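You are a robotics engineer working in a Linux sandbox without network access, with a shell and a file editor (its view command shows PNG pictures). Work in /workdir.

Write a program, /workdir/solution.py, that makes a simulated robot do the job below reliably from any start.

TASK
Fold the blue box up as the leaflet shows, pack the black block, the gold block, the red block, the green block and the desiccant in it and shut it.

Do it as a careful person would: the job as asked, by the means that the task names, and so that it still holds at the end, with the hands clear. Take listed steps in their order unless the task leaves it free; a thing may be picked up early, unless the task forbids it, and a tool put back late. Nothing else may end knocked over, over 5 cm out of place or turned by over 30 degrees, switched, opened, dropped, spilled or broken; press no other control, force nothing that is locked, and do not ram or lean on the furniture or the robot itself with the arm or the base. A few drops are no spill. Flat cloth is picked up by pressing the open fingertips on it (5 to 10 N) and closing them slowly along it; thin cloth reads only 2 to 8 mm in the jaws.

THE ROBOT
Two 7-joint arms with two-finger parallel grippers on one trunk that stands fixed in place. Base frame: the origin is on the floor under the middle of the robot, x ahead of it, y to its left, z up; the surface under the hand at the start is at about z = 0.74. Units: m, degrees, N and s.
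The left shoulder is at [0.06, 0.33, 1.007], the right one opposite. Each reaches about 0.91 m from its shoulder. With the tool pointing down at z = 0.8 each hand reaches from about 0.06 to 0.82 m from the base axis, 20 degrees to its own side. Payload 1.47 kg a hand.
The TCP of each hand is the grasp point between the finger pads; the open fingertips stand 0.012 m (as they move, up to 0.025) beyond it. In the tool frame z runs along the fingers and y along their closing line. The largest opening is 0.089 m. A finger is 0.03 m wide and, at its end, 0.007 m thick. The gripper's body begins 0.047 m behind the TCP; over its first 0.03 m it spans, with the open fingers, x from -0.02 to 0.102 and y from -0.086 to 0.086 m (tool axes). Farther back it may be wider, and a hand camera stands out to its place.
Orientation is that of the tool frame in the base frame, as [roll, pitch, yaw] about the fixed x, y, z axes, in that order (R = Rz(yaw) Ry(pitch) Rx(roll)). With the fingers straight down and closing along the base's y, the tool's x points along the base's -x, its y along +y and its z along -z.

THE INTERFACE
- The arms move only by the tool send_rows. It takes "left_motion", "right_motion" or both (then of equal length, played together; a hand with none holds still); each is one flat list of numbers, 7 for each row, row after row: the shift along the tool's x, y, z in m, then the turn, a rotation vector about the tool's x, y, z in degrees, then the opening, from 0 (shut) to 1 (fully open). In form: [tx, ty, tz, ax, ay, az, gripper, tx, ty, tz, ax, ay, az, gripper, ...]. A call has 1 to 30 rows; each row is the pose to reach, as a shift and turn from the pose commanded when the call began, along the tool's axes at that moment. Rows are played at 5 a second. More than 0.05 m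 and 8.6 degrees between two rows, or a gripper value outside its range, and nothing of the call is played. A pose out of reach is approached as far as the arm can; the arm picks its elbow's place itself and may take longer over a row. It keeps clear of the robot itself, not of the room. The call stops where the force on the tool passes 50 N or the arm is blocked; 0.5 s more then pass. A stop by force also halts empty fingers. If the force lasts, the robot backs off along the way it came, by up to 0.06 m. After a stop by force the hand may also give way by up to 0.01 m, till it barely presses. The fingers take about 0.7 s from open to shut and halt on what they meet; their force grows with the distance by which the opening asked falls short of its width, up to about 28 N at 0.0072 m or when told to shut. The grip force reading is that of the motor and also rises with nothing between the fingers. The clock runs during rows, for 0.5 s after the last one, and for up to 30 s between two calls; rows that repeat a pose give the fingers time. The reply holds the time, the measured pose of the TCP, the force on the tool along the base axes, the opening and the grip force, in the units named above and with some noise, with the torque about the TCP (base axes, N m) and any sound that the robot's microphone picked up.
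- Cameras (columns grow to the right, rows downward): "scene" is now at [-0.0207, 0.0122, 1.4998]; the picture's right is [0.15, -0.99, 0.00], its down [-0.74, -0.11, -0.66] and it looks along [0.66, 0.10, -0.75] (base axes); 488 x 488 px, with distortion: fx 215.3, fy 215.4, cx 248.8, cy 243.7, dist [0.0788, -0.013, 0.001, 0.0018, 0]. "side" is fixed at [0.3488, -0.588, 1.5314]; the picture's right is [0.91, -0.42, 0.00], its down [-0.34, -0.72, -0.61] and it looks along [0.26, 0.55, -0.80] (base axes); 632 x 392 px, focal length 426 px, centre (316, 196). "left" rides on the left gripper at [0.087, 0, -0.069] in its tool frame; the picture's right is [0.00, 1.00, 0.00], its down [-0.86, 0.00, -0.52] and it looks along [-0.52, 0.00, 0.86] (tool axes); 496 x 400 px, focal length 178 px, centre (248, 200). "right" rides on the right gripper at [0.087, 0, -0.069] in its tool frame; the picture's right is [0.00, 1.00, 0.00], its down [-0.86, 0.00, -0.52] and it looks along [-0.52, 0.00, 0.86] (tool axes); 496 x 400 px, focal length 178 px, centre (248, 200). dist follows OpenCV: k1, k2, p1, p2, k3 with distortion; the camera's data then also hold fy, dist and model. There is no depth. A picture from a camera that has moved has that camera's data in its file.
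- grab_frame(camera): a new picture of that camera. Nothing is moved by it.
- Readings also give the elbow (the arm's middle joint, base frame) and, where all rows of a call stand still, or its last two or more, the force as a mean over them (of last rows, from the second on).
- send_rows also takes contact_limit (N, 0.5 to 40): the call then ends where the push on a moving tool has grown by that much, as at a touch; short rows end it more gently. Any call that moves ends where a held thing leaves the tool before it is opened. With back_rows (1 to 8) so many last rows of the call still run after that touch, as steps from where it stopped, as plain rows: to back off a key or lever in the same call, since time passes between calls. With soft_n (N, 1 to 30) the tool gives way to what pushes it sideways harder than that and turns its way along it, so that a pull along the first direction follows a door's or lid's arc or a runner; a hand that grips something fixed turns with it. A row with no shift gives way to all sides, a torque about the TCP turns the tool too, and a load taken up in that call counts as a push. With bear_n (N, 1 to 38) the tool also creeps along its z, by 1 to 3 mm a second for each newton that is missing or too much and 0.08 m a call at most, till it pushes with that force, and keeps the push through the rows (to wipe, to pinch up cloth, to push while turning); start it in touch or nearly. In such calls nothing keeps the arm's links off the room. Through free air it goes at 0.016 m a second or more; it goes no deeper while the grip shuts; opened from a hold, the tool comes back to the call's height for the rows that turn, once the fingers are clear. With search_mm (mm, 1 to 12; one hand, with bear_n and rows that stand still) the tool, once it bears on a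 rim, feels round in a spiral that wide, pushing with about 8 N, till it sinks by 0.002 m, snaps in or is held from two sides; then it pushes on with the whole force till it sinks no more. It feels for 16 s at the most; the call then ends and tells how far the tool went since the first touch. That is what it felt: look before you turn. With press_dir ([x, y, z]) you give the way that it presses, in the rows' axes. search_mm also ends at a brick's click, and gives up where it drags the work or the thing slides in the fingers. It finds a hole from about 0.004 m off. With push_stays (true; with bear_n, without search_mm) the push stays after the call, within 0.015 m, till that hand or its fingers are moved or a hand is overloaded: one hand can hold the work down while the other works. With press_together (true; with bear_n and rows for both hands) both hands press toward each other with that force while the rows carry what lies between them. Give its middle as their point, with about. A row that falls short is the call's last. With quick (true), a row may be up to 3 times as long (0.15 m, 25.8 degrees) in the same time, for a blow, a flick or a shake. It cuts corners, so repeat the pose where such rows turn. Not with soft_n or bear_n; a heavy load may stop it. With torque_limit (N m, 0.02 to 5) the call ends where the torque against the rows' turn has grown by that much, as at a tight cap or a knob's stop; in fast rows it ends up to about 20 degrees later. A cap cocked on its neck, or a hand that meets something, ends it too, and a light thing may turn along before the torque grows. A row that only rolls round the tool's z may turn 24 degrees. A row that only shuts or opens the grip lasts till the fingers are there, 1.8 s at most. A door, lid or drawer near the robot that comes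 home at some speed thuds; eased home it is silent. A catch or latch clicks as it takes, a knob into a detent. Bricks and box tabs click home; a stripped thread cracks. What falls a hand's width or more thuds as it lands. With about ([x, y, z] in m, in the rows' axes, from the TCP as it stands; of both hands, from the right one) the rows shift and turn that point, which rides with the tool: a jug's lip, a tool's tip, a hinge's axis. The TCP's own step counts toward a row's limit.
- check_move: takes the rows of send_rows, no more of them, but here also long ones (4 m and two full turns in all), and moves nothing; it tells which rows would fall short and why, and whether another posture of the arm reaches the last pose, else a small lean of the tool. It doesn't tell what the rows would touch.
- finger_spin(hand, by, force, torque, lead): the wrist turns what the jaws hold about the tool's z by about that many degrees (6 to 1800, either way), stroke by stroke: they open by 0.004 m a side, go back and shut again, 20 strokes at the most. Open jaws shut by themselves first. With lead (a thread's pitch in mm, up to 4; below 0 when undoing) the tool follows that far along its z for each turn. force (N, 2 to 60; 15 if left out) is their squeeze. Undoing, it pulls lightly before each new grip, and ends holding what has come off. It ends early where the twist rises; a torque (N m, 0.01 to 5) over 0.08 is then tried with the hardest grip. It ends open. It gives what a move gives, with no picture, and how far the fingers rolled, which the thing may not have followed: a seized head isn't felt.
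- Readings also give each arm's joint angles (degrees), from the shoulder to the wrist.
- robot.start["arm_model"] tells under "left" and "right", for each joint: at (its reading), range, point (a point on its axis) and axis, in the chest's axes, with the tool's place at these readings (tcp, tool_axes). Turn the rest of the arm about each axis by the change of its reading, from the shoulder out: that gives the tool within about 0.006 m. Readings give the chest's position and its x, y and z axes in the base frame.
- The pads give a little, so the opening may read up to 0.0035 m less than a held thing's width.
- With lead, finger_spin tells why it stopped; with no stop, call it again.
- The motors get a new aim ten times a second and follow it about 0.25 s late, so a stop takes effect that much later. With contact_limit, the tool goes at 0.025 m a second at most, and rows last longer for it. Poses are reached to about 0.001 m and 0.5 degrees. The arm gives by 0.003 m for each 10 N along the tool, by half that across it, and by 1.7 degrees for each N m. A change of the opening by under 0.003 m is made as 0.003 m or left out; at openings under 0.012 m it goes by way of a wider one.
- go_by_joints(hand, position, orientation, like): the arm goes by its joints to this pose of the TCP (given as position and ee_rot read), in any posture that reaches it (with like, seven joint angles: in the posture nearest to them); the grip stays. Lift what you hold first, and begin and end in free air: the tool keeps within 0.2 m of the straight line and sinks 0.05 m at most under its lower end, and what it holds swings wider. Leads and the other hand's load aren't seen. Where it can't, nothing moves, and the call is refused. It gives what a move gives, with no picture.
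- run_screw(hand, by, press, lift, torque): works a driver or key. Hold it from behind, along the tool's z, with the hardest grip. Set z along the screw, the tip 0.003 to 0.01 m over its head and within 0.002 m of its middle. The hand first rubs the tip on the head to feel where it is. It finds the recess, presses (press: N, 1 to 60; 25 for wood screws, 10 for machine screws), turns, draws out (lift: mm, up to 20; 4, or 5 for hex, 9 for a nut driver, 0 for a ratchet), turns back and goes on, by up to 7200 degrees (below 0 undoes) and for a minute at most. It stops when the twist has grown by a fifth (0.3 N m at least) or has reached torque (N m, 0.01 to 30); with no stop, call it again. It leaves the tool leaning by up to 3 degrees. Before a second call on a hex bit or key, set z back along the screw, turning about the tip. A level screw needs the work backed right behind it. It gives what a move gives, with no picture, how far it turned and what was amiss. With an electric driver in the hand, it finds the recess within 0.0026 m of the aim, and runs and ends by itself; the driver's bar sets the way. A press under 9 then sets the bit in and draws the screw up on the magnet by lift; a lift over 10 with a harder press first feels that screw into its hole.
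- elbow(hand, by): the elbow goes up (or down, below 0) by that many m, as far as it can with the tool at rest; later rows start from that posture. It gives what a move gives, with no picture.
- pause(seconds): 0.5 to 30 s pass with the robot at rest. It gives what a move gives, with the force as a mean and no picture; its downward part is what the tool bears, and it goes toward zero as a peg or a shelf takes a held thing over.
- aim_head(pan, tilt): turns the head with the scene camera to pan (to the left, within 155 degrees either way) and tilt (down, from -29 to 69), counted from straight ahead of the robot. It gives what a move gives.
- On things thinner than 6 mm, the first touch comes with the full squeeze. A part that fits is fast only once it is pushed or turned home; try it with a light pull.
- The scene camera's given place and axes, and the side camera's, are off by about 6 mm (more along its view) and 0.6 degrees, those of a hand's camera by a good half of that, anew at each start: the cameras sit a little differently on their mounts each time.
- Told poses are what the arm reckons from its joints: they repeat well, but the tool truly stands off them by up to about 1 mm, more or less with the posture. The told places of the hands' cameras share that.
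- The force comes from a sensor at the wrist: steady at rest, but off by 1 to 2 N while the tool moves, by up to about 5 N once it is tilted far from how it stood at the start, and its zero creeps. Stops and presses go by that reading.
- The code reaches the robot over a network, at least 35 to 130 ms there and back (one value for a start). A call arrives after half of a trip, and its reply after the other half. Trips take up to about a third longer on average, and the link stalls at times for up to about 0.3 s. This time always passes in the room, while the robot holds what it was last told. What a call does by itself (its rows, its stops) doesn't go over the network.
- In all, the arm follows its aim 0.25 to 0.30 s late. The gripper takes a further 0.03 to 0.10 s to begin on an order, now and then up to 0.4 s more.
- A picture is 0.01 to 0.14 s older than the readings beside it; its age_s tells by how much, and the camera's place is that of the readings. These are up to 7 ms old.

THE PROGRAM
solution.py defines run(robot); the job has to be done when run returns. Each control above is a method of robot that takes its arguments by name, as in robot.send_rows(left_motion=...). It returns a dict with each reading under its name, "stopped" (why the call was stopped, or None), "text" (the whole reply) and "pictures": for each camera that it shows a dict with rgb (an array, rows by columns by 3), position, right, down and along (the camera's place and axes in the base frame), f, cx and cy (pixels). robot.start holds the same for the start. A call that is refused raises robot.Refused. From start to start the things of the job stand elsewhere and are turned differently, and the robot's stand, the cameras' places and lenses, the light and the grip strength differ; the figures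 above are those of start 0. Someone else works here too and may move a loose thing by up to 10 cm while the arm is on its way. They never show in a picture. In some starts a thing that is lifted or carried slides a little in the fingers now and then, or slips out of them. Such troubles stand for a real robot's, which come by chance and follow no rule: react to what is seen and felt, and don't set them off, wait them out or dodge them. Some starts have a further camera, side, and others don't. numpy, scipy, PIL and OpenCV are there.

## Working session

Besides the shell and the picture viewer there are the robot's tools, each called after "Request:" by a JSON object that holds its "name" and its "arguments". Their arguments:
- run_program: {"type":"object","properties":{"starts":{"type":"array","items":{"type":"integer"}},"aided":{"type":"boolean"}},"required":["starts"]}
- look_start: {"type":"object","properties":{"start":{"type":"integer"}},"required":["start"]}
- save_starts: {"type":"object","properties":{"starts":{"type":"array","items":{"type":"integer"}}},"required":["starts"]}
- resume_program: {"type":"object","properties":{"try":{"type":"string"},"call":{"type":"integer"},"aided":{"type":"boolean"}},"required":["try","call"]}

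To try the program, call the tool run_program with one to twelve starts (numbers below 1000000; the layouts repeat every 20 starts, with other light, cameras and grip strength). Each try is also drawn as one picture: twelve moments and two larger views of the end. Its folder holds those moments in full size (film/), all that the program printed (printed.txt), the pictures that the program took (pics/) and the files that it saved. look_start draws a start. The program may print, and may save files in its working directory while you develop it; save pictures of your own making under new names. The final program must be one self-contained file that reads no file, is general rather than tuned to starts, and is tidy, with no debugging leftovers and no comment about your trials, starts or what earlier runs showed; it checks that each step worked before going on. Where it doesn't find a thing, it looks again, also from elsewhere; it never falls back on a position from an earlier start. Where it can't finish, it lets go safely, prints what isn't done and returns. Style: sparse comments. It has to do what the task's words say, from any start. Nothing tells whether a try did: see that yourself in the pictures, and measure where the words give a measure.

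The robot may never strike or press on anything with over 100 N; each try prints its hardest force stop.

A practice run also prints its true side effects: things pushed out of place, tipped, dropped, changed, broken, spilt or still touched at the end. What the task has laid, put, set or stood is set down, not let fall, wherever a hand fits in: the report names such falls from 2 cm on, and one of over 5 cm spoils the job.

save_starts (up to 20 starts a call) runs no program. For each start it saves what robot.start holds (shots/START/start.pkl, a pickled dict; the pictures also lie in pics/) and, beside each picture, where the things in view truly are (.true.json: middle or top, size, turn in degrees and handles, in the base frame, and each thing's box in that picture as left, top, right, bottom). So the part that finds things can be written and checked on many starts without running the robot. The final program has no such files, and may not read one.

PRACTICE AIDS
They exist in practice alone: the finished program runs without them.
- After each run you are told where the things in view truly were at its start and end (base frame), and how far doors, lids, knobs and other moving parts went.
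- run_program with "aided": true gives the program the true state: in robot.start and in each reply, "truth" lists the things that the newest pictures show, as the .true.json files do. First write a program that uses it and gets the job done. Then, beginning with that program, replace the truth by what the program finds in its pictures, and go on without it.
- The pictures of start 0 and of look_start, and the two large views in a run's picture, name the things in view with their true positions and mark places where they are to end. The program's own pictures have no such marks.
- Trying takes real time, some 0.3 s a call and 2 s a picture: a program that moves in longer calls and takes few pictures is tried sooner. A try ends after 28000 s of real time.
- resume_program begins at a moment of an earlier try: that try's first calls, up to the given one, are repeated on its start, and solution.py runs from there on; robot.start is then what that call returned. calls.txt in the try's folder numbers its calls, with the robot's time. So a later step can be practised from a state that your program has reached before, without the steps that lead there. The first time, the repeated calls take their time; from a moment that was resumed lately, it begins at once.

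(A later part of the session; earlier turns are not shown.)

Request:
{"name": "run_program", "arguments": {"starts": [15,6,4,17,0,12,9,2,5,13], "aided": true}}

```text
start 15: the program ran to its end; ended at 996 s after 634 calls; force stops 0; side effects: none; picture: runs/062_start15/film.png
truly, at the start (base frame, m): blue box middle [0.582, 0.046, 0.741], turned 172.0 degrees; black block middle [0.802, 0.33, 0.758], turned -122.0 degrees; blue box inside top [0.581, 0.044, 0.743], turned 172.0 degrees; gold block middle [0.803, 0.139, 0.758], turned -97.0 degrees; red block middle [0.771, 0.008, 0.758], turned -98.0 degrees; green block middle [0.77, -0.065, 0.758], turned -113.0 degrees; desiccant middle [0.722, -0.139, 0.754], turned -119.0 degrees; blue box right lid wing middle [0.457, -0.159, 0.741], turned to 0.0 degrees (shut 90.0, open 0.0); blue box right front ear middle [0.492, 0.172, 0.741], turned to -0.0 degrees (shut 90.0, open 0.0); blue box right side middle [0.476, 0.061, 0.741], turned to 0.0 degrees (shut 90.0, open 0.0); blue box right back ear middle [0.462, -0.049, 0.741], turned to 0.0 degrees (shut 90.0, open 0.0); blue box lid middle [0.552, -0.169, 0.741], turned to 0.0 degrees (shut 90.0, open 0.0); blue box lid flap middle [0.538, -0.27, 0.741], turned to 0.0 degrees (shut 90.0, open 0.0); blue box front wall middle [0.597, 0.156, 0.741], turned to -0.0 degrees (shut 90.0, open 0.0); blue box back wall middle [0.567, -0.064, 0.741], turned to -0.0 degrees (shut 90.0, open 0.0); blue box wall top middle [0.601, 0.184, 0.741], turned to -0.0 degrees (shut 90.0, open 0.0)
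truly, at the end (base frame, m): blue box middle [0.526, 0.015, 0.741], turned -180.0 degrees; black block middle [0.569, 0.047, 0.761], turned -89.0 degrees; blue box inside top [0.526, 0.014, 0.743], turned -180.0 degrees; gold block middle [0.564, -0.022, 0.761], turned -89.0 degrees; red block middle [0.53, 0.047, 0.764], turned -89.0 degrees; green block middle [0.522, -0.023, 0.761], turned -89.0 degrees; desiccant middle [0.476, 0.011, 0.757], turned -118.0 degrees; blue box wall top middle [0.525, 0.099, 0.79], turned to 93.6 degrees (shut 90.0, open 0.0); blue box front wall middle [0.525, 0.102, 0.766], turned to 89.4 degrees (shut 90.0, open 0.0); blue box lid flap middle [0.525, 0.092, 0.767], turned to 89.6 degrees (shut 90.0, open 0.0); blue box inner wall middle [0.525, 0.095, 0.766], turned to 85.5 degrees (shut 90.0, open 0.0); blue box right front ear middle [0.473, 0.098, 0.766], turned to 89.6 degrees (shut 90.0, open 0.0); blue box left front ear middle [0.577, 0.099, 0.766], turned to 89.6 degrees (shut 90.0, open 0.0); blue box lid middle [0.526, 0.011, 0.789], turned to 90.7 degrees (shut 90.0, open 0.0); blue box back wall middle [0.526, -0.071, 0.766], turned to 90.6 degrees (shut 90.0, open 0.0); blue box right back ear middle [0.472, -0.067, 0.766], turned to 93.4 degrees (shut 90.0, open 0.0)
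truly, parts that move: blue box right lid wing turns from 90 (shut) to 0 (open) degrees: 0 at the start, 0 to 95.4 on the way, 87.8 at the end; blue box right front ear turns from 90 (shut) to 0 (open) degrees: -0 at the start, -36.4 to 141.3 on the way, 89.6 at the end; blue box right side turns from 90 (shut) to 0 (open) degrees: 0 at the start, 0 to 148.8 on the way, 89.7 at the end; blue box right back ear turns from 90 (shut) to 0 (open) degrees: 0 at the start, -36.3 to 163.7 on the way, 93.4 at the end; blue box lid turns from 90 (shut) to 0 (open) degrees: 0 at the start, -0.3 to 90.7 on the way, 90.7 at the end; blue box lid flap turns from 90 (shut) to 0 (open) degrees: 0 at the start, -4.7 to 152.4 on the way, 89.6 at the end; blue box front wall turns from 90 (shut) to 0 (open) degrees: -0 at the start, -0.1 to 90.5 on the way, 89.4 at the end; blue box back wall turns from 90 (shut) to 0 (open) degrees: -0 at the start, -0 to 90.6 on the way, 90.6 at the end

start 6: the program ran to its end; ended at 876 s after 562 calls; force stops 0; side effects: none; picture: runs/062_start6/film.png
truly, at the start (base frame, m): blue box middle [0.506, -0.086, 0.741], turned 176.0 degrees; black block middle [0.696, 0.237, 0.758], turned 26.0 degrees; blue box inside top [0.506, -0.088, 0.743], turned 176.0 degrees; gold block middle [0.676, 0.106, 0.758], turned -85.0 degrees; red block middle [0.69, -0.049, 0.758], turned -86.0 degrees; green block middle [0.673, -0.13, 0.758], turned 65.0 degrees; desiccant middle [0.663, -0.277, 0.754], turned 104.0 degrees; blue box right back ear middle [0.393, -0.19, 0.741], turned to 0.0 degrees (shut 90.0, open 0.0); folded orange shirt middle [0.525, 0.538, 0.769], turned -89.0 degrees; blue box right lid wing middle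 [0.396, -0.3, 0.741], turned to 0.0 degrees (shut 90.0, open 0.0); blue box back wall middle [0.499, -0.197, 0.741], turned to -0.0 degrees (shut 90.0, open 0.0); folded orange shirt middle [0.532, 0.541, 0.749], turned -91.0 degrees; blue box lid middle [0.492, -0.303, 0.741], turned to 0.0 degrees (shut 90.0, open 0.0); blue box right side middle [0.401, -0.079, 0.741], turned to 0.0 degrees (shut 90.0, open 0.0); blue box lid flap middle [0.485, -0.404, 0.741], turned to 0.0 degrees (shut 90.0, open 0.0); blue box left back ear middle [0.605, -0.204, 0.741], turned to 0.0 degrees (shut 90.0, open 0.0)
truly, at the end (base frame, m): blue box middle [0.481, -0.055, 0.741], turned 177.0 degrees; blue box inside top [0.481, -0.057, 0.743], turned 177.0 degrees; gold block middle [0.52, -0.096, 0.761], turned -92.0 degrees; red block middle [0.472, -0.024, 0.761], turned -91.0 degrees; green block middle [0.478, -0.094, 0.761], turned -3.0 degrees; desiccant middle [0.431, -0.058, 0.757], turned 104.0 degrees; blue box wall top middle [0.484, 0.028, 0.791], turned to 90.2 degrees (shut 90.0, open 0.0); blue box front wall middle [0.484, 0.032, 0.766], turned to 89.4 degrees (shut 90.0, open 0.0); blue box inner wall middle [0.484, 0.025, 0.766], turned to 89.0 degrees (shut 90.0, open 0.0); blue box lid flap middle [0.484, 0.021, 0.767], turned to 89.7 degrees (shut 90.0, open 0.0); blue box left front ear middle [0.537, 0.026, 0.766], turned to 89.6 degrees (shut 90.0, open 0.0); blue box lid middle [0.48, -0.059, 0.789], turned to 90.7 degrees (shut 90.0, open 0.0); blue box back wall middle [0.477, -0.141, 0.766], turned to 90.6 degrees (shut 90.0, open 0.0); blue box left back ear middle [0.531, -0.14, 0.766], turned to 91.9 degrees (shut 90.0, open 0.0); blue box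 right back ear middle [0.423, -0.135, 0.766], turned to 92.1 degrees (shut 90.0, open 0.0); blue box left lid wing middle [0.558, -0.06, 0.77], turned to 87.8 degrees (shut 90.0, open 0.0)
truly, parts that move: blue box right back ear turns from 90 (shut) to 0 (open) degrees: 0 at the start, -26.3 to 161.4 on the way, 92.1 at the end; blue box right lid wing turns from 90 (shut) to 0 (open) degrees: 0 at the start, -0.2 to 96.4 on the way, 87.8 at the end; blue box back wall turns from 90 (shut) to 0 (open) degrees: -0 at the start, -0 to 90.6 on the way, 90.6 at the end; blue box lid turns from 90 (shut) to 0 (open) degrees: 0 at the start, -0.2 to 90.7 on the way, 90.7 at the end; blue box right side turns from 90 (shut) to 0 (open) degrees: 0 at the start, 0 to 145.7 on the way, 89.2 at the end; blue box lid flap turns from 90 (shut) to 0 (open) degrees: 0 at the start, -4.1 to 149.2 on the way, 89.7 at the end; blue box left back ear turns from 90 (shut) to 0 (open) degrees: 0 at the start, -42.3 to 164.3 on the way, 91.9 at the end; blue box left lid wing turns from 90 (shut) to 0 (open) degrees: 0 at the start, -0.6 to 94.4 on the way, 87.8 at the end

start 4: the program ran to its end; ended at 903 s after 584 calls; force stops 0; side effects: none; picture: runs/062_start4/film.png
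truly, at the start (base frame, m): blue box middle [0.564, -0.011, 0.741], turned 167.0 degrees; black block middle [0.782, 0.258, 0.758], turned -31.0 degrees; blue box inside top [0.563, -0.012, 0.743], turned 167.0 degrees; gold block middle [0.787, 0.107, 0.758], turned -18.0 degrees; red block middle [0.795, 0.027, 0.758], turned -75.0 degrees; green block middle [0.787, -0.062, 0.758], turned -100.0 degrees; desiccant middle [0.786, -0.203, 0.754], turned 1.0 degrees; blue box left lid wing middle [0.607, -0.247, 0.741], turned to 0.0 degrees (shut 90.0, open 0.0); blue box lid flap middle [0.491, -0.321, 0.741], turned to 0.0 degrees (shut 90.0, open 0.0); blue box lid middle [0.514, -0.222, 0.741], turned to 0.0 degrees (shut 90.0, open 0.0); blue box right lid wing middle [0.42, -0.203, 0.741], turned to 0.0 degrees (shut 90.0, open 0.0); blue box back wall middle [0.538, -0.119, 0.741], turned to -0.0 degrees (shut 90.0, open 0.0); blue box left back ear middle [0.642, -0.143, 0.741], turned to 0.0 degrees (shut 90.0, open 0.0); green air line middle [0.556, -0.47, 0.743]; green air plug middle [0.677, -0.446, 0.747], turned 90.0 degrees; blue box right back ear middle [0.435, -0.094, 0.741], turned to 0.0 degrees (shut 90.0, open 0.0)
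truly, at the end (base frame, m): blue box middle [0.521, -0.05, 0.741], turned -177.0 degrees; black block middle [0.562, -0.019, 0.761], turned 3.0 degrees; blue box inside top [0.521, -0.052, 0.743], turned -177.0 degrees; gold block middle [0.565, -0.087, 0.761], turned 3.0 degrees; red block middle [0.518, -0.019, 0.761], turned -87.0 degrees; green block middle [0.518, -0.083, 0.761], turned -85.0 degrees; desiccant middle [0.473, -0.057, 0.757], turned 1.0 degrees; blue box wall top middle [0.517, 0.033, 0.79], turned to 93.4 degrees (shut 90.0, open 0.0); blue box front wall middle [0.517, 0.036, 0.766], turned to 89.4 degrees (shut 90.0, open 0.0); blue box inner wall middle [0.517, 0.029, 0.766], turned to 85.7 degrees (shut 90.0, open 0.0); blue box lid flap middle [0.517, 0.026, 0.767], turned to 89.5 degrees (shut 90.0, open 0.0); blue box left front ear middle [0.569, 0.036, 0.766], turned to 89.6 degrees (shut 90.0, open 0.0); blue box right front ear middle [0.464, 0.03, 0.766], turned to 89.6 degrees (shut 90.0, open 0.0); blue box lid middle [0.521, -0.055, 0.789], turned to 90.8 degrees (shut 90.0, open 0.0); blue box back wall middle [0.526, -0.137, 0.766], turned to 90.6 degrees (shut 90.0, open 0.0); blue box right back ear middle [0.472, -0.135, 0.766], turned to 92.9 degrees (shut 90.0, open 0.0)
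truly, parts that move: blue box left lid wing turns from 90 (shut) to 0 (open) degrees: 0 at the start, 0 to 95.5 on the way, 87.8 at the end; blue box lid flap turns from 90 (shut) to 0 (open) degrees: 0 at the start, -5 to 153.2 on the way, 89.5 at the end; blue box lid turns from 90 (shut) to 0 (open) degrees: 0 at the start, -0.2 to 90.8 on the way, 90.8 at the end; blue box right lid wing turns from 90 (shut) to 0 (open) degrees: 0 at the start, 0 to 95.9 on the way, 87.8 at the end; blue box back wall turns from 90 (shut) to 0 (open) degrees: -0 at the start, -0 to 90.6 on the way, 90.6 at the end; blue box left back ear turns from 90 (shut) to 0 (open) degrees: 0 at the start, -43.8 to 161.9 on the way, 92 at the end; blue box right back ear turns from 90 (shut) to 0 (open) degrees: 0 at the start, -41.1 to 163.1 on the way, 92.9 at the end; blue box wall top turns from 90 (shut) to 0 (open) degrees: -0 at the start, -0 to 97.5 on the way, 93.4 at the end

start 17: the program ran to its end; ended at 879 s after 573 calls; force stops 0; side effects: black block was let fall 5 cm into its place; picture: runs/062_start17/film.png
truly, at the start (base frame, m): blue box middle [0.594, 0.075, 0.741], turned 164.0 degrees; black block middle [0.801, 0.211, 0.758], turned -161.0 degrees; blue box inside top [0.593, 0.073, 0.743], turned 164.0 degrees; gold block middle [0.792, 0.107, 0.758], turned -112.0 degrees; red block middle [0.793, 0.009, 0.758], turned 72.0 degrees; green block middle [0.789, -0.062, 0.758], turned -73.0 degrees; desiccant middle [0.779, -0.177, 0.754], turned 34.0 degrees; blue box right lid wing middle [0.44, -0.11, 0.741], turned to 0.0 degrees (shut 90.0, open 0.0); blue box lid flap middle [0.504, -0.231, 0.741], turned to 0.0 degrees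 (shut 90.0, open 0.0); blue box lid middle [0.533, -0.134, 0.741], turned to 0.0 degrees (shut 90.0, open 0.0); blue box right front ear middle [0.523, 0.213, 0.741], turned to -0.0 degrees (shut 90.0, open 0.0); blue box right side middle [0.492, 0.105, 0.741], turned to 0.0 degrees (shut 90.0, open 0.0); blue box right back ear middle [0.461, -0.002, 0.741], turned to 0.0 degrees (shut 90.0, open 0.0); blue box left lid wing middle [0.624, -0.163, 0.741], turned to 0.0 degrees (shut 90.0, open 0.0); blue box back wall middle [0.562, -0.032, 0.741], turned to -0.0 degrees (shut 90.0, open 0.0); blue box front wall middle [0.625, 0.182, 0.741], turned to -0.0 degrees (shut 90.0, open 0.0)
truly, at the end (base frame, m): blue box middle [0.529, -0.055, 0.741], turned -178.0 degrees; black block middle [0.577, -0.014, 0.764], turned 101.0 degrees; blue box inside top [0.53, -0.056, 0.743], turned -178.0 degrees; gold block middle [0.574, -0.092, 0.761], turned -88.0 degrees; red block middle [0.528, -0.025, 0.761], turned 92.0 degrees; green block middle [0.526, -0.095, 0.761], turned -88.0 degrees; desiccant middle [0.48, -0.061, 0.757], turned 35.0 degrees; blue box wall top middle [0.527, 0.029, 0.79], turned to 93.4 degrees (shut 90.0, open 0.0); blue box front wall middle [0.527, 0.032, 0.766], turned to 89.4 degrees (shut 90.0, open 0.0); blue box inner wall middle [0.527, 0.025, 0.766], turned to 85.7 degrees (shut 90.0, open 0.0); blue box lid flap middle [0.527, 0.022, 0.766], turned to 89.4 degrees (shut 90.0, open 0.0); blue box left front ear middle [0.58, 0.03, 0.766], turned to 89.6 degrees (shut 90.0, open 0.0); blue box lid middle [0.53, -0.059, 0.788], turned to 90.9 degrees (shut 90.0, open 0.0); blue box back wall middle [0.532, -0.141, 0.766], turned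 to 90.6 degrees (shut 90.0, open 0.0); blue box left back ear middle [0.586, -0.135, 0.766], turned to 92.5 degrees (shut 90.0, open 0.0); blue box right back ear middle [0.478, -0.138, 0.766], turned to 92.2 degrees (shut 90.0, open 0.0)
truly, parts that move: blue box right lid wing turns from 90 (shut) to 0 (open) degrees: 0 at the start, 0 to 97.8 on the way, 87.8 at the end; blue box lid flap turns from 90 (shut) to 0 (open) degrees: 0 at the start, -5.2 to 153.2 on the way, 89.4 at the end; blue box lid turns from 90 (shut) to 0 (open) degrees: 0 at the start, -0.2 to 90.9 on the way, 90.9 at the end; blue box right front ear turns from 90 (shut) to 0 (open) degrees: -0 at the start, -36.1 to 140.4 on the way, 89.6 at the end; blue box right side turns from 90 (shut) to 0 (open) degrees: 0 at the start, -0.1 to 148.7 on the way, 89.8 at the end; blue box right back ear turns from 90 (shut) to 0 (open) degrees: 0 at the start, -36 to 161.7 on the way, 92.2 at the end; blue box left lid wing turns from 90 (shut) to 0 (open) degrees: 0 at the start, -0.1 to 93.9 on the way, 87.8 at the end; blue box back wall turns from 90 (shut) to 0 (open) degrees: -0 at the start, -0 to 90.6 on the way, 90.6 at the end

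start 0: the program ran to its end; ended at 905 s after 580 calls; force stops 0; side effects: none; picture: runs/062_start0/film.png
truly, at the start (base frame, m): blue box middle [0.521, -0.017, 0.741], turned 147.0 degrees; black block middle [0.739, 0.1, 0.758], turned -96.0 degrees; blue box inside top [0.52, -0.019, 0.743], turned 147.0 degrees; gold block middle [0.771, 0.278, 0.758], turned -31.0 degrees; red block middle [0.743, 0.029, 0.758], turned -79.0 degrees; green block middle [0.738, -0.087, 0.758], turned -122.0 degrees; desiccant middle [0.691, -0.18, 0.754], turned 65.0 degrees; blue box right front ear middle [0.494, 0.135, 0.741], turned to -0.0 degrees (shut 90.0, open 0.0); blue box inner wall middle [0.612, 0.122, 0.741], turned to -0.0 degrees (shut 90.0, open 0.0); blue box wall top middle [0.597, 0.099, 0.741], turned to -0.0 degrees (shut 90.0, open 0.0); blue box front wall middle [0.582, 0.076, 0.741], turned to -0.0 degrees (shut 90.0, open 0.0); blue box lid middle [0.403, -0.199, 0.741], turned to -0.0 degrees (shut 90.0, open 0.0); blue box back wall middle [0.46, -0.111, 0.741], turned to -0.0 degrees (shut 90.0, open 0.0); blue box left lid wing middle [0.481, -0.255, 0.741], turned to 0.0 degrees (shut 90.0, open 0.0); blue box right lid wing middle [0.32, -0.15, 0.741], turned to 0.0 degrees (shut 90.0, open 0.0); blue box lid flap middle [0.347, -0.284, 0.741], turned to 0.0 degrees (shut 90.0, open 0.0)
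truly, at the end (base frame, m): blue box middle [0.51, -0.024, 0.741], turned 177.0 degrees; black block middle [0.553, 0.004, 0.761], turned -92.0 degrees; blue box inside top [0.509, -0.026, 0.743], turned 177.0 degrees; gold block middle [0.551, -0.065, 0.761], turned -92.0 degrees; red block middle [0.514, 0.006, 0.764], turned -92.0 degrees; green block middle [0.503, -0.063, 0.761], turned -2.0 degrees; desiccant middle [0.462, -0.027, 0.757], turned 65.0 degrees; blue box wall top middle [0.513, 0.06, 0.79], turned to 91.8 degrees (shut 90.0, open 0.0); blue box front wall middle [0.514, 0.063, 0.766], turned to 89.4 degrees (shut 90.0, open 0.0); blue box lid flap middle [0.513, 0.053, 0.768], turned to 89.9 degrees (shut 90.0, open 0.0); blue box inner wall middle [0.513, 0.056, 0.766], turned to 87.4 degrees (shut 90.0, open 0.0); blue box left front ear middle [0.566, 0.057, 0.766], turned to 89.6 degrees (shut 90.0, open 0.0); blue box lid middle [0.509, -0.028, 0.789], turned to 90.4 degrees (shut 90.0, open 0.0); blue box back wall middle [0.506, -0.11, 0.766], turned to 90.6 degrees (shut 90.0, open 0.0); blue box left back ear middle [0.56, -0.108, 0.766], turned to 92.1 degrees (shut 90.0, open 0.0); blue box right back ear middle [0.452, -0.103, 0.766], turned to 93.2 degrees (shut 90.0, open 0.0)
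truly, parts that move: blue box right front ear turns from 90 (shut) to 0 (open) degrees: -0 at the start, -27.4 to 144.6 on the way, 89.6 at the end; blue box inner wall turns from 90 (shut) to 0 (open) degrees: -0 at the start, -8.6 to 108.5 on the way, 87.4 at the end; blue box wall top turns from 90 (shut) to 0 (open) degrees: -0 at the start, -0 to 97.6 on the way, 91.8 at the end; blue box front wall turns from 90 (shut) to 0 (open) degrees: -0 at the start, -0.1 to 90.6 on the way, 89.4 at the end; blue box lid turns from 90 (shut) to 0 (open) degrees: -0 at the start, -0.3 to 90.4 on the way, 90.4 at the end; blue box back wall turns from 90 (shut) to 0 (open) degrees: -0 at the start, -0 to 90.6 on the way, 90.6 at the end; blue box left lid wing turns from 90 (shut) to 0 (open) degrees: 0 at the start, 0 to 99.9 on the way, 87.9 at the end; blue box right lid wing turns from 90 (shut) to 0 (open) degrees: 0 at the start, 0 to 95.6 on the way, 87.8 at the end

start 12: the program ran to its end; ended at 871 s after 558 calls; force stops 0; side effects: sb black was dropped, not set down; black block was let fall 6 cm into its place; picture: runs/062_start12/film.png
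truly, at the start (base frame, m): blue box middle [0.525, 0.058, 0.741], turned 175.0 degrees; black block middle [0.732, 0.325, 0.758], turned 167.0 degrees; blue box inside top [0.525, 0.057, 0.743], turned 175.0 degrees; gold block middle [0.73, 0.235, 0.758], turned -101.0 degrees; red block middle [0.747, 0.068, 0.758], turned -102.0 degrees; green block middle [0.732, -0.123, 0.758], turned 12.0 degrees; desiccant middle [0.752, -0.053, 0.754], turned -65.0 degrees; blue box right lid wing middle [0.41, -0.153, 0.741], turned to 0.0 degrees (shut 90.0, open 0.0); blue box lid middle [0.506, -0.158, 0.741], turned to 0.0 degrees (shut 90.0, open 0.0); blue box right back ear middle [0.409, -0.043, 0.741], turned to 0.0 degrees (shut 90.0, open 0.0); blue box back wall middle [0.515, -0.053, 0.741], turned to -0.0 degrees (shut 90.0, open 0.0); blue box lid flap middle [0.497, -0.259, 0.741], turned to 0.0 degrees (shut 90.0, open 0.0); blue box left lid wing middle [0.601, -0.17, 0.741], turned to 0.0 degrees (shut 90.0, open 0.0); blue box right front ear middle [0.429, 0.18, 0.741], turned to -0.0 degrees (shut 90.0, open 0.0); blue box left back ear middle [0.621, -0.061, 0.741], turned to 0.0 degrees (shut 90.0, open 0.0); blue box right side middle [0.419, 0.068, 0.741], turned to 0.0 degrees (shut 90.0, open 0.0)
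truly, at the end (base frame, m): blue box middle [0.49, 0.056, 0.741], turned 179.0 degrees; black block middle [0.536, 0.09, 0.761], turned 177.0 degrees; blue box inside top [0.49, 0.054, 0.743], turned 179.0 degrees; gold block middle [0.531, 0.016, 0.761], turned -91.0 degrees; red block middle [0.485, 0.086, 0.761], turned -91.0 degrees; green block middle [0.486, 0.017, 0.761], turned -1.0 degrees; desiccant middle [0.443, 0.053, 0.757], turned -104.0 degrees; blue box wall top middle [0.491, 0.139, 0.79], turned to 90.8 degrees (shut 90.0, open 0.0); blue box front wall middle [0.491, 0.143, 0.766], turned to 89.4 degrees (shut 90.0, open 0.0); blue box lid flap middle [0.491, 0.132, 0.767], turned to 89.7 degrees (shut 90.0, open 0.0); blue box inner wall middle [0.491, 0.135, 0.766], turned to 88.3 degrees (shut 90.0, open 0.0); blue box left front ear middle [0.543, 0.139, 0.766], turned to 89.6 degrees (shut 90.0, open 0.0); blue box right front ear middle [0.438, 0.14, 0.766], turned to 89.6 degrees (shut 90.0, open 0.0); blue box lid middle [0.49, 0.051, 0.789], turned to 90.6 degrees (shut 90.0, open 0.0); blue box back wall middle [0.489, -0.031, 0.766], turned to 90.5 degrees (shut 90.0, open 0.0); blue box right back ear middle [0.435, -0.026, 0.766], turned to 92.0 degrees (shut 90.0, open 0.0)
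truly, parts that move: blue box right lid wing turns from 90 (shut) to 0 (open) degrees: 0 at the start, 0 to 96.9 on the way, 87.8 at the end; blue box lid turns from 90 (shut) to 0 (open) degrees: 0 at the start, -0.2 to 90.6 on the way, 90.6 at the end; blue box right back ear turns from 90 (shut) to 0 (open) degrees: 0 at the start, -26.6 to 161.3 on the way, 92 at the end; blue box back wall turns from 90 (shut) to 0 (open) degrees: -0 at the start, -0.1 to 90.5 on the way, 90.5 at the end; blue box lid flap turns from 90 (shut) to 0 (open) degrees: 0 at the start, -4.3 to 151.2 on the way, 89.7 at the end; blue box left lid wing turns from 90 (shut) to 0 (open) degrees: 0 at the start, -0.8 to 93.1 on the way, 87.8 at the end; blue box right front ear turns from 90 (shut) to 0 (open) degrees: -0 at the start, -26.7 to 147.6 on the way, 89.6 at the end; blue box left back ear turns from 90 (shut) to 0 (open) degrees: 0 at the start, -67.4 to 163.9 on the way, 91.8 at the end

start 9: the program ran to its end; ended at 962 s after 635 calls; force stops 0; side effects: none; picture: runs/062_start9/film.png
truly, at the start (base frame, m): blue box middle [0.576, 0.147, 0.741], turned 170.0 degrees; black block middle [0.795, 0.248, 0.758], turned -159.0 degrees; blue box inside top [0.576, 0.145, 0.743], turned 170.0 degrees; gold block middle [0.733, 0.114, 0.758], turned 26.0 degrees; red block middle [0.762, -0.262, 0.758], turned -7.0 degrees; green block middle [0.721, 0.015, 0.758], turned 81.0 degrees; desiccant middle [0.741, -0.127, 0.754], turned 80.0 degrees; blue box lid flap middle [0.52, -0.167, 0.742], turned to -0.0 degrees (shut 90.0, open 0.0); green air plug middle [0.627, -0.446, 0.747], turned 90.0 degrees; blue box left lid wing middle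 [0.632, -0.087, 0.741], turned to 0.0 degrees (shut 90.0, open 0.0); blue box lid middle [0.538, -0.067, 0.741], turned to 0.0 degrees (shut 90.0, open 0.0); blue box right front ear middle [0.492, 0.276, 0.741], turned to -0.0 degrees (shut 90.0, open 0.0); blue box right side middle [0.472, 0.166, 0.741], turned to 0.0 degrees (shut 90.0, open 0.0); green air plug middle [0.627, -0.494, 0.747], turned 90.0 degrees; green air line middle [0.506, -0.47, 0.743]; blue box right lid wing middle [0.443, -0.053, 0.741], turned to 0.0 degrees (shut 90.0, open 0.0)
truly, at the end (base frame, m): blue box middle [0.505, 0.023, 0.741], turned -180.0 degrees; black block middle [0.548, 0.053, 0.761], turned -180.0 degrees; blue box inside top [0.505, 0.021, 0.743], turned -180.0 degrees; gold block middle [0.548, -0.015, 0.761], turned 1.0 degrees; red block middle [0.501, 0.054, 0.761], turned 0.0 degrees; green block middle [0.502, -0.015, 0.761], turned 90.0 degrees; desiccant middle [0.455, 0.019, 0.757], turned 80.0 degrees; blue box wall top middle [0.504, 0.106, 0.791], turned to 90.3 degrees (shut 90.0, open 0.0); blue box front wall middle [0.504, 0.109, 0.766], turned to 89.4 degrees (shut 90.0, open 0.0); blue box lid flap middle [0.504, 0.099, 0.768], turned to 90.0 degrees (shut 90.0, open 0.0); blue box inner wall middle [0.504, 0.102, 0.766], turned to 88.8 degrees (shut 90.0, open 0.0); blue box right front ear middle [0.452, 0.106, 0.766], turned to 89.6 degrees (shut 90.0, open 0.0); blue box left front ear middle [0.557, 0.106, 0.766], turned to 89.6 degrees (shut 90.0, open 0.0); blue box lid middle [0.505, 0.018, 0.789], turned to 90.4 degrees (shut 90.0, open 0.0); blue box back wall middle [0.505, -0.064, 0.766], turned to 90.6 degrees (shut 90.0, open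 0.0); blue box left back ear middle [0.559, -0.059, 0.766], turned to 92.9 degrees (shut 90.0, open 0.0)
truly, parts that move: blue box lid flap turns from 90 (shut) to 0 (open) degrees: -0 at the start, -5 to 150.3 on the way, 90 at the end; blue box left lid wing turns from 90 (shut) to 0 (open) degrees: 0 at the start, -0.3 to 95.3 on the way, 87.8 at the end; blue box lid turns from 90 (shut) to 0 (open) degrees: 0 at the start, -0.3 to 90.4 on the way, 90.4 at the end; blue box right front ear turns from 90 (shut) to 0 (open) degrees: -0 at the start, -27.9 to 140 on the way, 89.6 at the end; blue box right side turns from 90 (shut) to 0 (open) degrees: 0 at the start, -0.1 to 146.7 on the way, 89.2 at the end; blue box right lid wing turns from 90 (shut) to 0 (open) degrees: 0 at the start, 0 to 94.3 on the way, 87.7 at the end; blue box inner wall turns from 90 (shut) to 0 (open) degrees: -0 at the start, -9.9 to 109.1 on the way, 88.8 at the end; blue box wall top turns from 90 (shut) to 0 (open) degrees: -0 at the start, -0 to 97.5 on the way, 90.3 at the end

start 2: the program ran to its end; ended at 885 s after 552 calls; force stops 0; side effects: none; picture: runs/062_start2/film.png
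truly, at the start (base frame, m): blue box middle [0.479, -0.141, 0.741], turned 179.0 degrees; black block middle [0.626, 0.098, 0.758], turned 106.0 degrees; blue box inside top [0.479, -0.143, 0.743], turned 179.0 degrees; gold block middle [0.653, 0.012, 0.758], turned 106.0 degrees; red block middle [0.689, -0.064, 0.758], turned -86.0 degrees; green block middle [0.659, -0.206, 0.758], turned -115.0 degrees; desiccant middle [0.738, -0.33, 0.754], turned 6.0 degrees; blue box lid middle [0.475, -0.359, 0.741], turned to 0.0 degrees (shut 90.0, open 0.0); blue box inner wall middle [0.482, 0.025, 0.741], turned to 0.0 degrees (shut 90.0, open 0.0); blue box lid flap middle [0.473, -0.46, 0.741], turned to 0.0 degrees (shut 90.0, open 0.0); blue box left lid wing middle [0.571, -0.364, 0.741], turned to 0.0 degrees (shut 90.0, open 0.0); blue box wall top middle [0.482, -0.002, 0.741], turned to -0.0 degrees (shut 90.0, open 0.0); blue box right lid wing middle [0.379, -0.36, 0.741], turned to 0.0 degrees (shut 90.0, open 0.0); blue box back wall middle [0.477, -0.253, 0.741], turned to -0.0 degrees (shut 90.0, open 0.0); blue box front wall middle [0.481, -0.03, 0.741], turned to -0.0 degrees (shut 90.0, open 0.0); blue box right front ear middle [0.375, -0.027, 0.741], turned to -0.0 degrees (shut 90.0, open 0.0)
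truly, at the end (base frame, m): blue box middle [0.491, -0.156, 0.741], turned 178.0 degrees; black block middle [0.529, -0.127, 0.761], turned 89.0 degrees; blue box inside top [0.491, -0.157, 0.743], turned 178.0 degrees; gold block middle [0.532, -0.195, 0.761], turned 88.0 degrees; red block middle [0.487, -0.124, 0.761], turned -92.0 degrees; green block middle [0.49, -0.194, 0.761], turned 179.0 degrees; desiccant middle [0.44, -0.158, 0.757], turned 6.0 degrees; blue box wall top middle [0.494, -0.072, 0.791], turned to 90.2 degrees (shut 90.0, open 0.0); blue box front wall middle [0.494, -0.069, 0.766], turned to 89.4 degrees (shut 90.0, open 0.0); blue box inner wall middle [0.493, -0.076, 0.766], turned to 88.9 degrees (shut 90.0, open 0.0); blue box lid flap middle [0.493, -0.079, 0.766], turned to 89.3 degrees (shut 90.0, open 0.0); blue box right front ear middle [0.441, -0.071, 0.766], turned to 89.6 degrees (shut 90.0, open 0.0); blue box left front ear middle [0.546, -0.074, 0.766], turned to 89.6 degrees (shut 90.0, open 0.0); blue box lid middle [0.49, -0.16, 0.788], turned to 91.1 degrees (shut 90.0, open 0.0); blue box back wall middle [0.488, -0.242, 0.766], turned to 90.5 degrees (shut 90.0, open 0.0); blue box left back ear middle [0.542, -0.24, 0.766], turned to 92.5 degrees (shut 90.0, open 0.0)
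truly, parts that move: blue box lid turns from 90 (shut) to 0 (open) degrees: 0 at the start, -0.3 to 91.1 on the way, 91.1 at the end; blue box inner wall turns from 90 (shut) to 0 (open) degrees: 0 at the start, -9.6 to 108.9 on the way, 88.9 at the end; blue box lid flap turns from 90 (shut) to 0 (open) degrees: 0 at the start, -3.9 to 152 on the way, 89.3 at the end; blue box left lid wing turns from 90 (shut) to 0 (open) degrees: 0 at the start, 0 to 97.2 on the way, 87.8 at the end; blue box wall top turns from 90 (shut) to 0 (open) degrees: -0 at the start, -0 to 97.1 on the way, 90.2 at the end; blue box right lid wing turns from 90 (shut) to 0 (open) degrees: 0 at the start, -0.3 to 93.9 on the way, 87.8 at the end; blue box back wall turns from 90 (shut) to 0 (open) degrees: -0 at the start, -0 to 90.6 on the way, 90.5 at the end; blue box front wall turns from 90 (shut) to 0 (open) degrees: -0 at the start, -0.1 to 90.6 on the way, 89.4 at the end

start 5: the program ran to its end; ended at 1008 s after 649 calls; force stops 0; side effects: none; picture: runs/062_start5/film.png
truly, at the start (base frame, m): blue box middle [0.476, 0.2, 0.741], turned 166.0 degrees; black block middle [0.64, 0.052, 0.758], turned 158.0 degrees; blue box inside top [0.476, 0.199, 0.743], turned 166.0 degrees; gold block middle [0.628, 0.136, 0.758], turned -95.0 degrees; red block middle [0.659, 0.326, 0.758], turned 67.0 degrees; green block middle [0.644, -0.015, 0.758], turned -90.0 degrees; desiccant middle [0.615, -0.115, 0.754], turned 23.0 degrees; blue box right side middle [0.373, 0.225, 0.741], turned to 0.0 degrees (shut 90.0, open 0.0); blue box right front ear middle [0.399, 0.334, 0.741], turned to -0.0 degrees (shut 90.0, open 0.0); blue box front wall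 middle [0.502, 0.308, 0.741], turned to -0.0 degrees (shut 90.0, open 0.0); blue air plug middle [0.527, -0.506, 0.747], turned 90.0 degrees; green air line middle [0.406, -0.42, 0.743]; blue box right back ear middle [0.347, 0.117, 0.741], turned to 0.0 degrees (shut 90.0, open 0.0); blue box wall top middle [0.509, 0.336, 0.741], turned to -0.0 degrees (shut 90.0, open 0.0); green air plug middle [0.527, -0.444, 0.747], turned 90.0 degrees; blue box inner wall middle [0.515, 0.362, 0.741], turned to 0.0 degrees (shut 90.0, open 0.0)
truly, at the end (base frame, m): blue box middle [0.417, 0.157, 0.741], turned -180.0 degrees; black block middle [0.46, 0.187, 0.764], turned 90.0 degrees; blue box inside top [0.417, 0.155, 0.743], turned -180.0 degrees; gold block middle [0.457, 0.118, 0.761], turned -90.0 degrees; red block middle [0.411, 0.187, 0.761], turned 91.0 degrees; green block middle [0.415, 0.116, 0.761], turned -180.0 degrees; desiccant middle [0.366, 0.15, 0.761], turned 2.0 degrees; blue box wall top middle [0.416, 0.241, 0.79], turned to 91.3 degrees (shut 90.0, open 0.0); blue box right lid wing middle [0.327, -0.062, 0.768], turned to 39.7 degrees (shut 90.0, open 0.0); blue box right back ear middle [0.364, 0.075, 0.766], turned to 93.6 degrees (shut 90.0, open 0.0); blue box right front ear middle [0.364, 0.24, 0.766], turned to 89.6 degrees (shut 90.0, open 0.0); blue box front wall middle [0.416, 0.244, 0.766], turned to 89.4 degrees (shut 90.0, open 0.0); blue box inner wall middle [0.416, 0.237, 0.766], turned to 87.9 degrees (shut 90.0, open 0.0); blue box lid middle [0.419, -0.059, 0.756], turned to 4.4 degrees (shut 90.0, open 0.0); blue box right side middle [0.335, 0.156, 0.766], turned to 89.6 degrees (shut 90.0, open 0.0); blue box back wall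 middle [0.418, 0.046, 0.743], turned to 3.6 degrees (shut 90.0, open 0.0)
truly, parts that move: blue box right side turns from 90 (shut) to 0 (open) degrees: 0 at the start, 0 to 146.6 on the way, 89.6 at the end; blue box right front ear turns from 90 (shut) to 0 (open) degrees: -0 at the start, -27.9 to 143.3 on the way, 89.6 at the end; blue box front wall turns from 90 (shut) to 0 (open) degrees: -0 at the start, -0.1 to 90.5 on the way, 89.4 at the end; blue box right back ear turns from 90 (shut) to 0 (open) degrees: 0 at the start, -27.9 to 163.8 on the way, 93.6 at the end; blue box wall top turns from 90 (shut) to 0 (open) degrees: -0 at the start, -0 to 97.9 on the way, 91.3 at the end; blue box inner wall turns from 90 (shut) to 0 (open) degrees: 0 at the start, -10.3 to 109.2 on the way, 87.9 at the end; blue box left front ear turns from 90 (shut) to 0 (open) degrees: -0 at the start, -44.6 to 140.6 on the way, 89.6 at the end; blue box left side turns from 90 (shut) to 0 (open) degrees: 0 at the start, 0 to 151 on the way, 89.3 at the end

start 13: the program ran to its end; ended at 959 s after 598 calls; force stops 0; side effects: none; picture: runs/062_start13/film.png
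truly, at the start (base frame, m): blue box middle [0.434, -0.059, 0.741], turned -164.0 degrees; black block middle [0.633, 0.175, 0.758], turned -179.0 degrees; blue box inside top [0.434, -0.061, 0.743], turned -164.0 degrees; gold block middle [0.629, 0.089, 0.758], turned -76.0 degrees; red block middle [0.636, -0.021, 0.758], turned 20.0 degrees; green block middle [0.633, -0.107, 0.758], turned -109.0 degrees; desiccant middle [0.642, -0.295, 0.754], turned 115.0 degrees; blue box lid flap middle [0.523, -0.365, 0.741], turned to 0.0 degrees (shut 90.0, open 0.0); blue box lid middle [0.495, -0.268, 0.741], turned to 0.0 degrees (shut 90.0, open 0.0); blue box left lid wing middle [0.588, -0.244, 0.741], turned to 0.0 degrees (shut 90.0, open 0.0); blue box right lid wing middle [0.403, -0.298, 0.741], turned to 0.0 degrees (shut 90.0, open 0.0); green air plug middle [0.527, -0.496, 0.747], turned 90.0 degrees; blue box back wall middle [0.465, -0.166, 0.741], turned to -0.0 degrees (shut 90.0, open 0.0); blue box left back ear middle [0.566, -0.136, 0.741], turned to 0.0 degrees (shut 90.0, open 0.0); blue box right back ear middle [0.363, -0.195, 0.741], turned to 0.0 degrees (shut 90.0, open 0.0); blue box inner wall middle [0.387, 0.101, 0.741], turned to 0.0 degrees (shut 90.0, open 0.0)
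truly, at the end (base frame, m): blue box middle [0.435, -0.062, 0.741], turned 179.0 degrees; black block middle [0.477, -0.032, 0.761], turned 179.0 degrees; blue box inside top [0.435, -0.063, 0.743], turned 179.0 degrees; gold block middle [0.476, -0.094, 0.761], turned -89.0 degrees; red block middle [0.431, -0.031, 0.761], turned -1.0 degrees; green block middle [0.43, -0.101, 0.761], turned 180.0 degrees; desiccant middle [0.386, -0.064, 0.757], turned 176.0 degrees; blue box wall top middle [0.437, 0.022, 0.79], turned to 93.4 degrees (shut 90.0, open 0.0); blue box front wall middle [0.437, 0.025, 0.766], turned to 89.4 degrees (shut 90.0, open 0.0); blue box lid flap middle [0.437, 0.015, 0.767], turned to 89.8 degrees (shut 90.0, open 0.0); blue box inner wall middle [0.437, 0.018, 0.766], turned to 85.7 degrees (shut 90.0, open 0.0); blue box left front ear middle [0.489, 0.021, 0.766], turned to 89.6 degrees (shut 90.0, open 0.0); blue box right front ear middle [0.384, 0.023, 0.766], turned to 89.6 degrees (shut 90.0, open 0.0); blue box lid middle [0.435, -0.066, 0.789], turned to 90.6 degrees (shut 90.0, open 0.0); blue box back wall middle [0.434, -0.148, 0.766], turned to 90.6 degrees (shut 90.0, open 0.0); blue box left back ear middle [0.488, -0.144, 0.766], turned to 94.3 degrees (shut 90.0, open 0.0)
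truly, parts that move: blue box lid flap turns from 90 (shut) to 0 (open) degrees: 0 at the start, -5 to 152 on the way, 89.8 at the end; blue box lid turns from 90 (shut) to 0 (open) degrees: 0 at the start, -0.3 to 90.6 on the way, 90.6 at the end; blue box left lid wing turns from 90 (shut) to 0 (open) degrees: 0 at the start, 0 to 93.3 on the way, 87.8 at the end; blue box right lid wing turns from 90 (shut) to 0 (open) degrees: 0 at the start, 0 to 96.4 on the way, 87.8 at the end; blue box back wall turns from 90 (shut) to 0 (open) degrees: -0 at the start, -0 to 90.6 on the way, 90.6 at the end; blue box left back ear turns from 90 (shut) to 0 (open) degrees: 0 at the start, -57.7 to 165.1 on the way, 94.3 at the end; blue box right back ear turns from 90 (shut) to 0 (open) degrees: 0 at the start, -38.1 to 162.6 on the way, 92.9 at the end; blue box inner wall turns from 90 (shut) to 0 (open) degrees: 0 at the start, -9.9 to 109 on the way, 85.7 at the end
```

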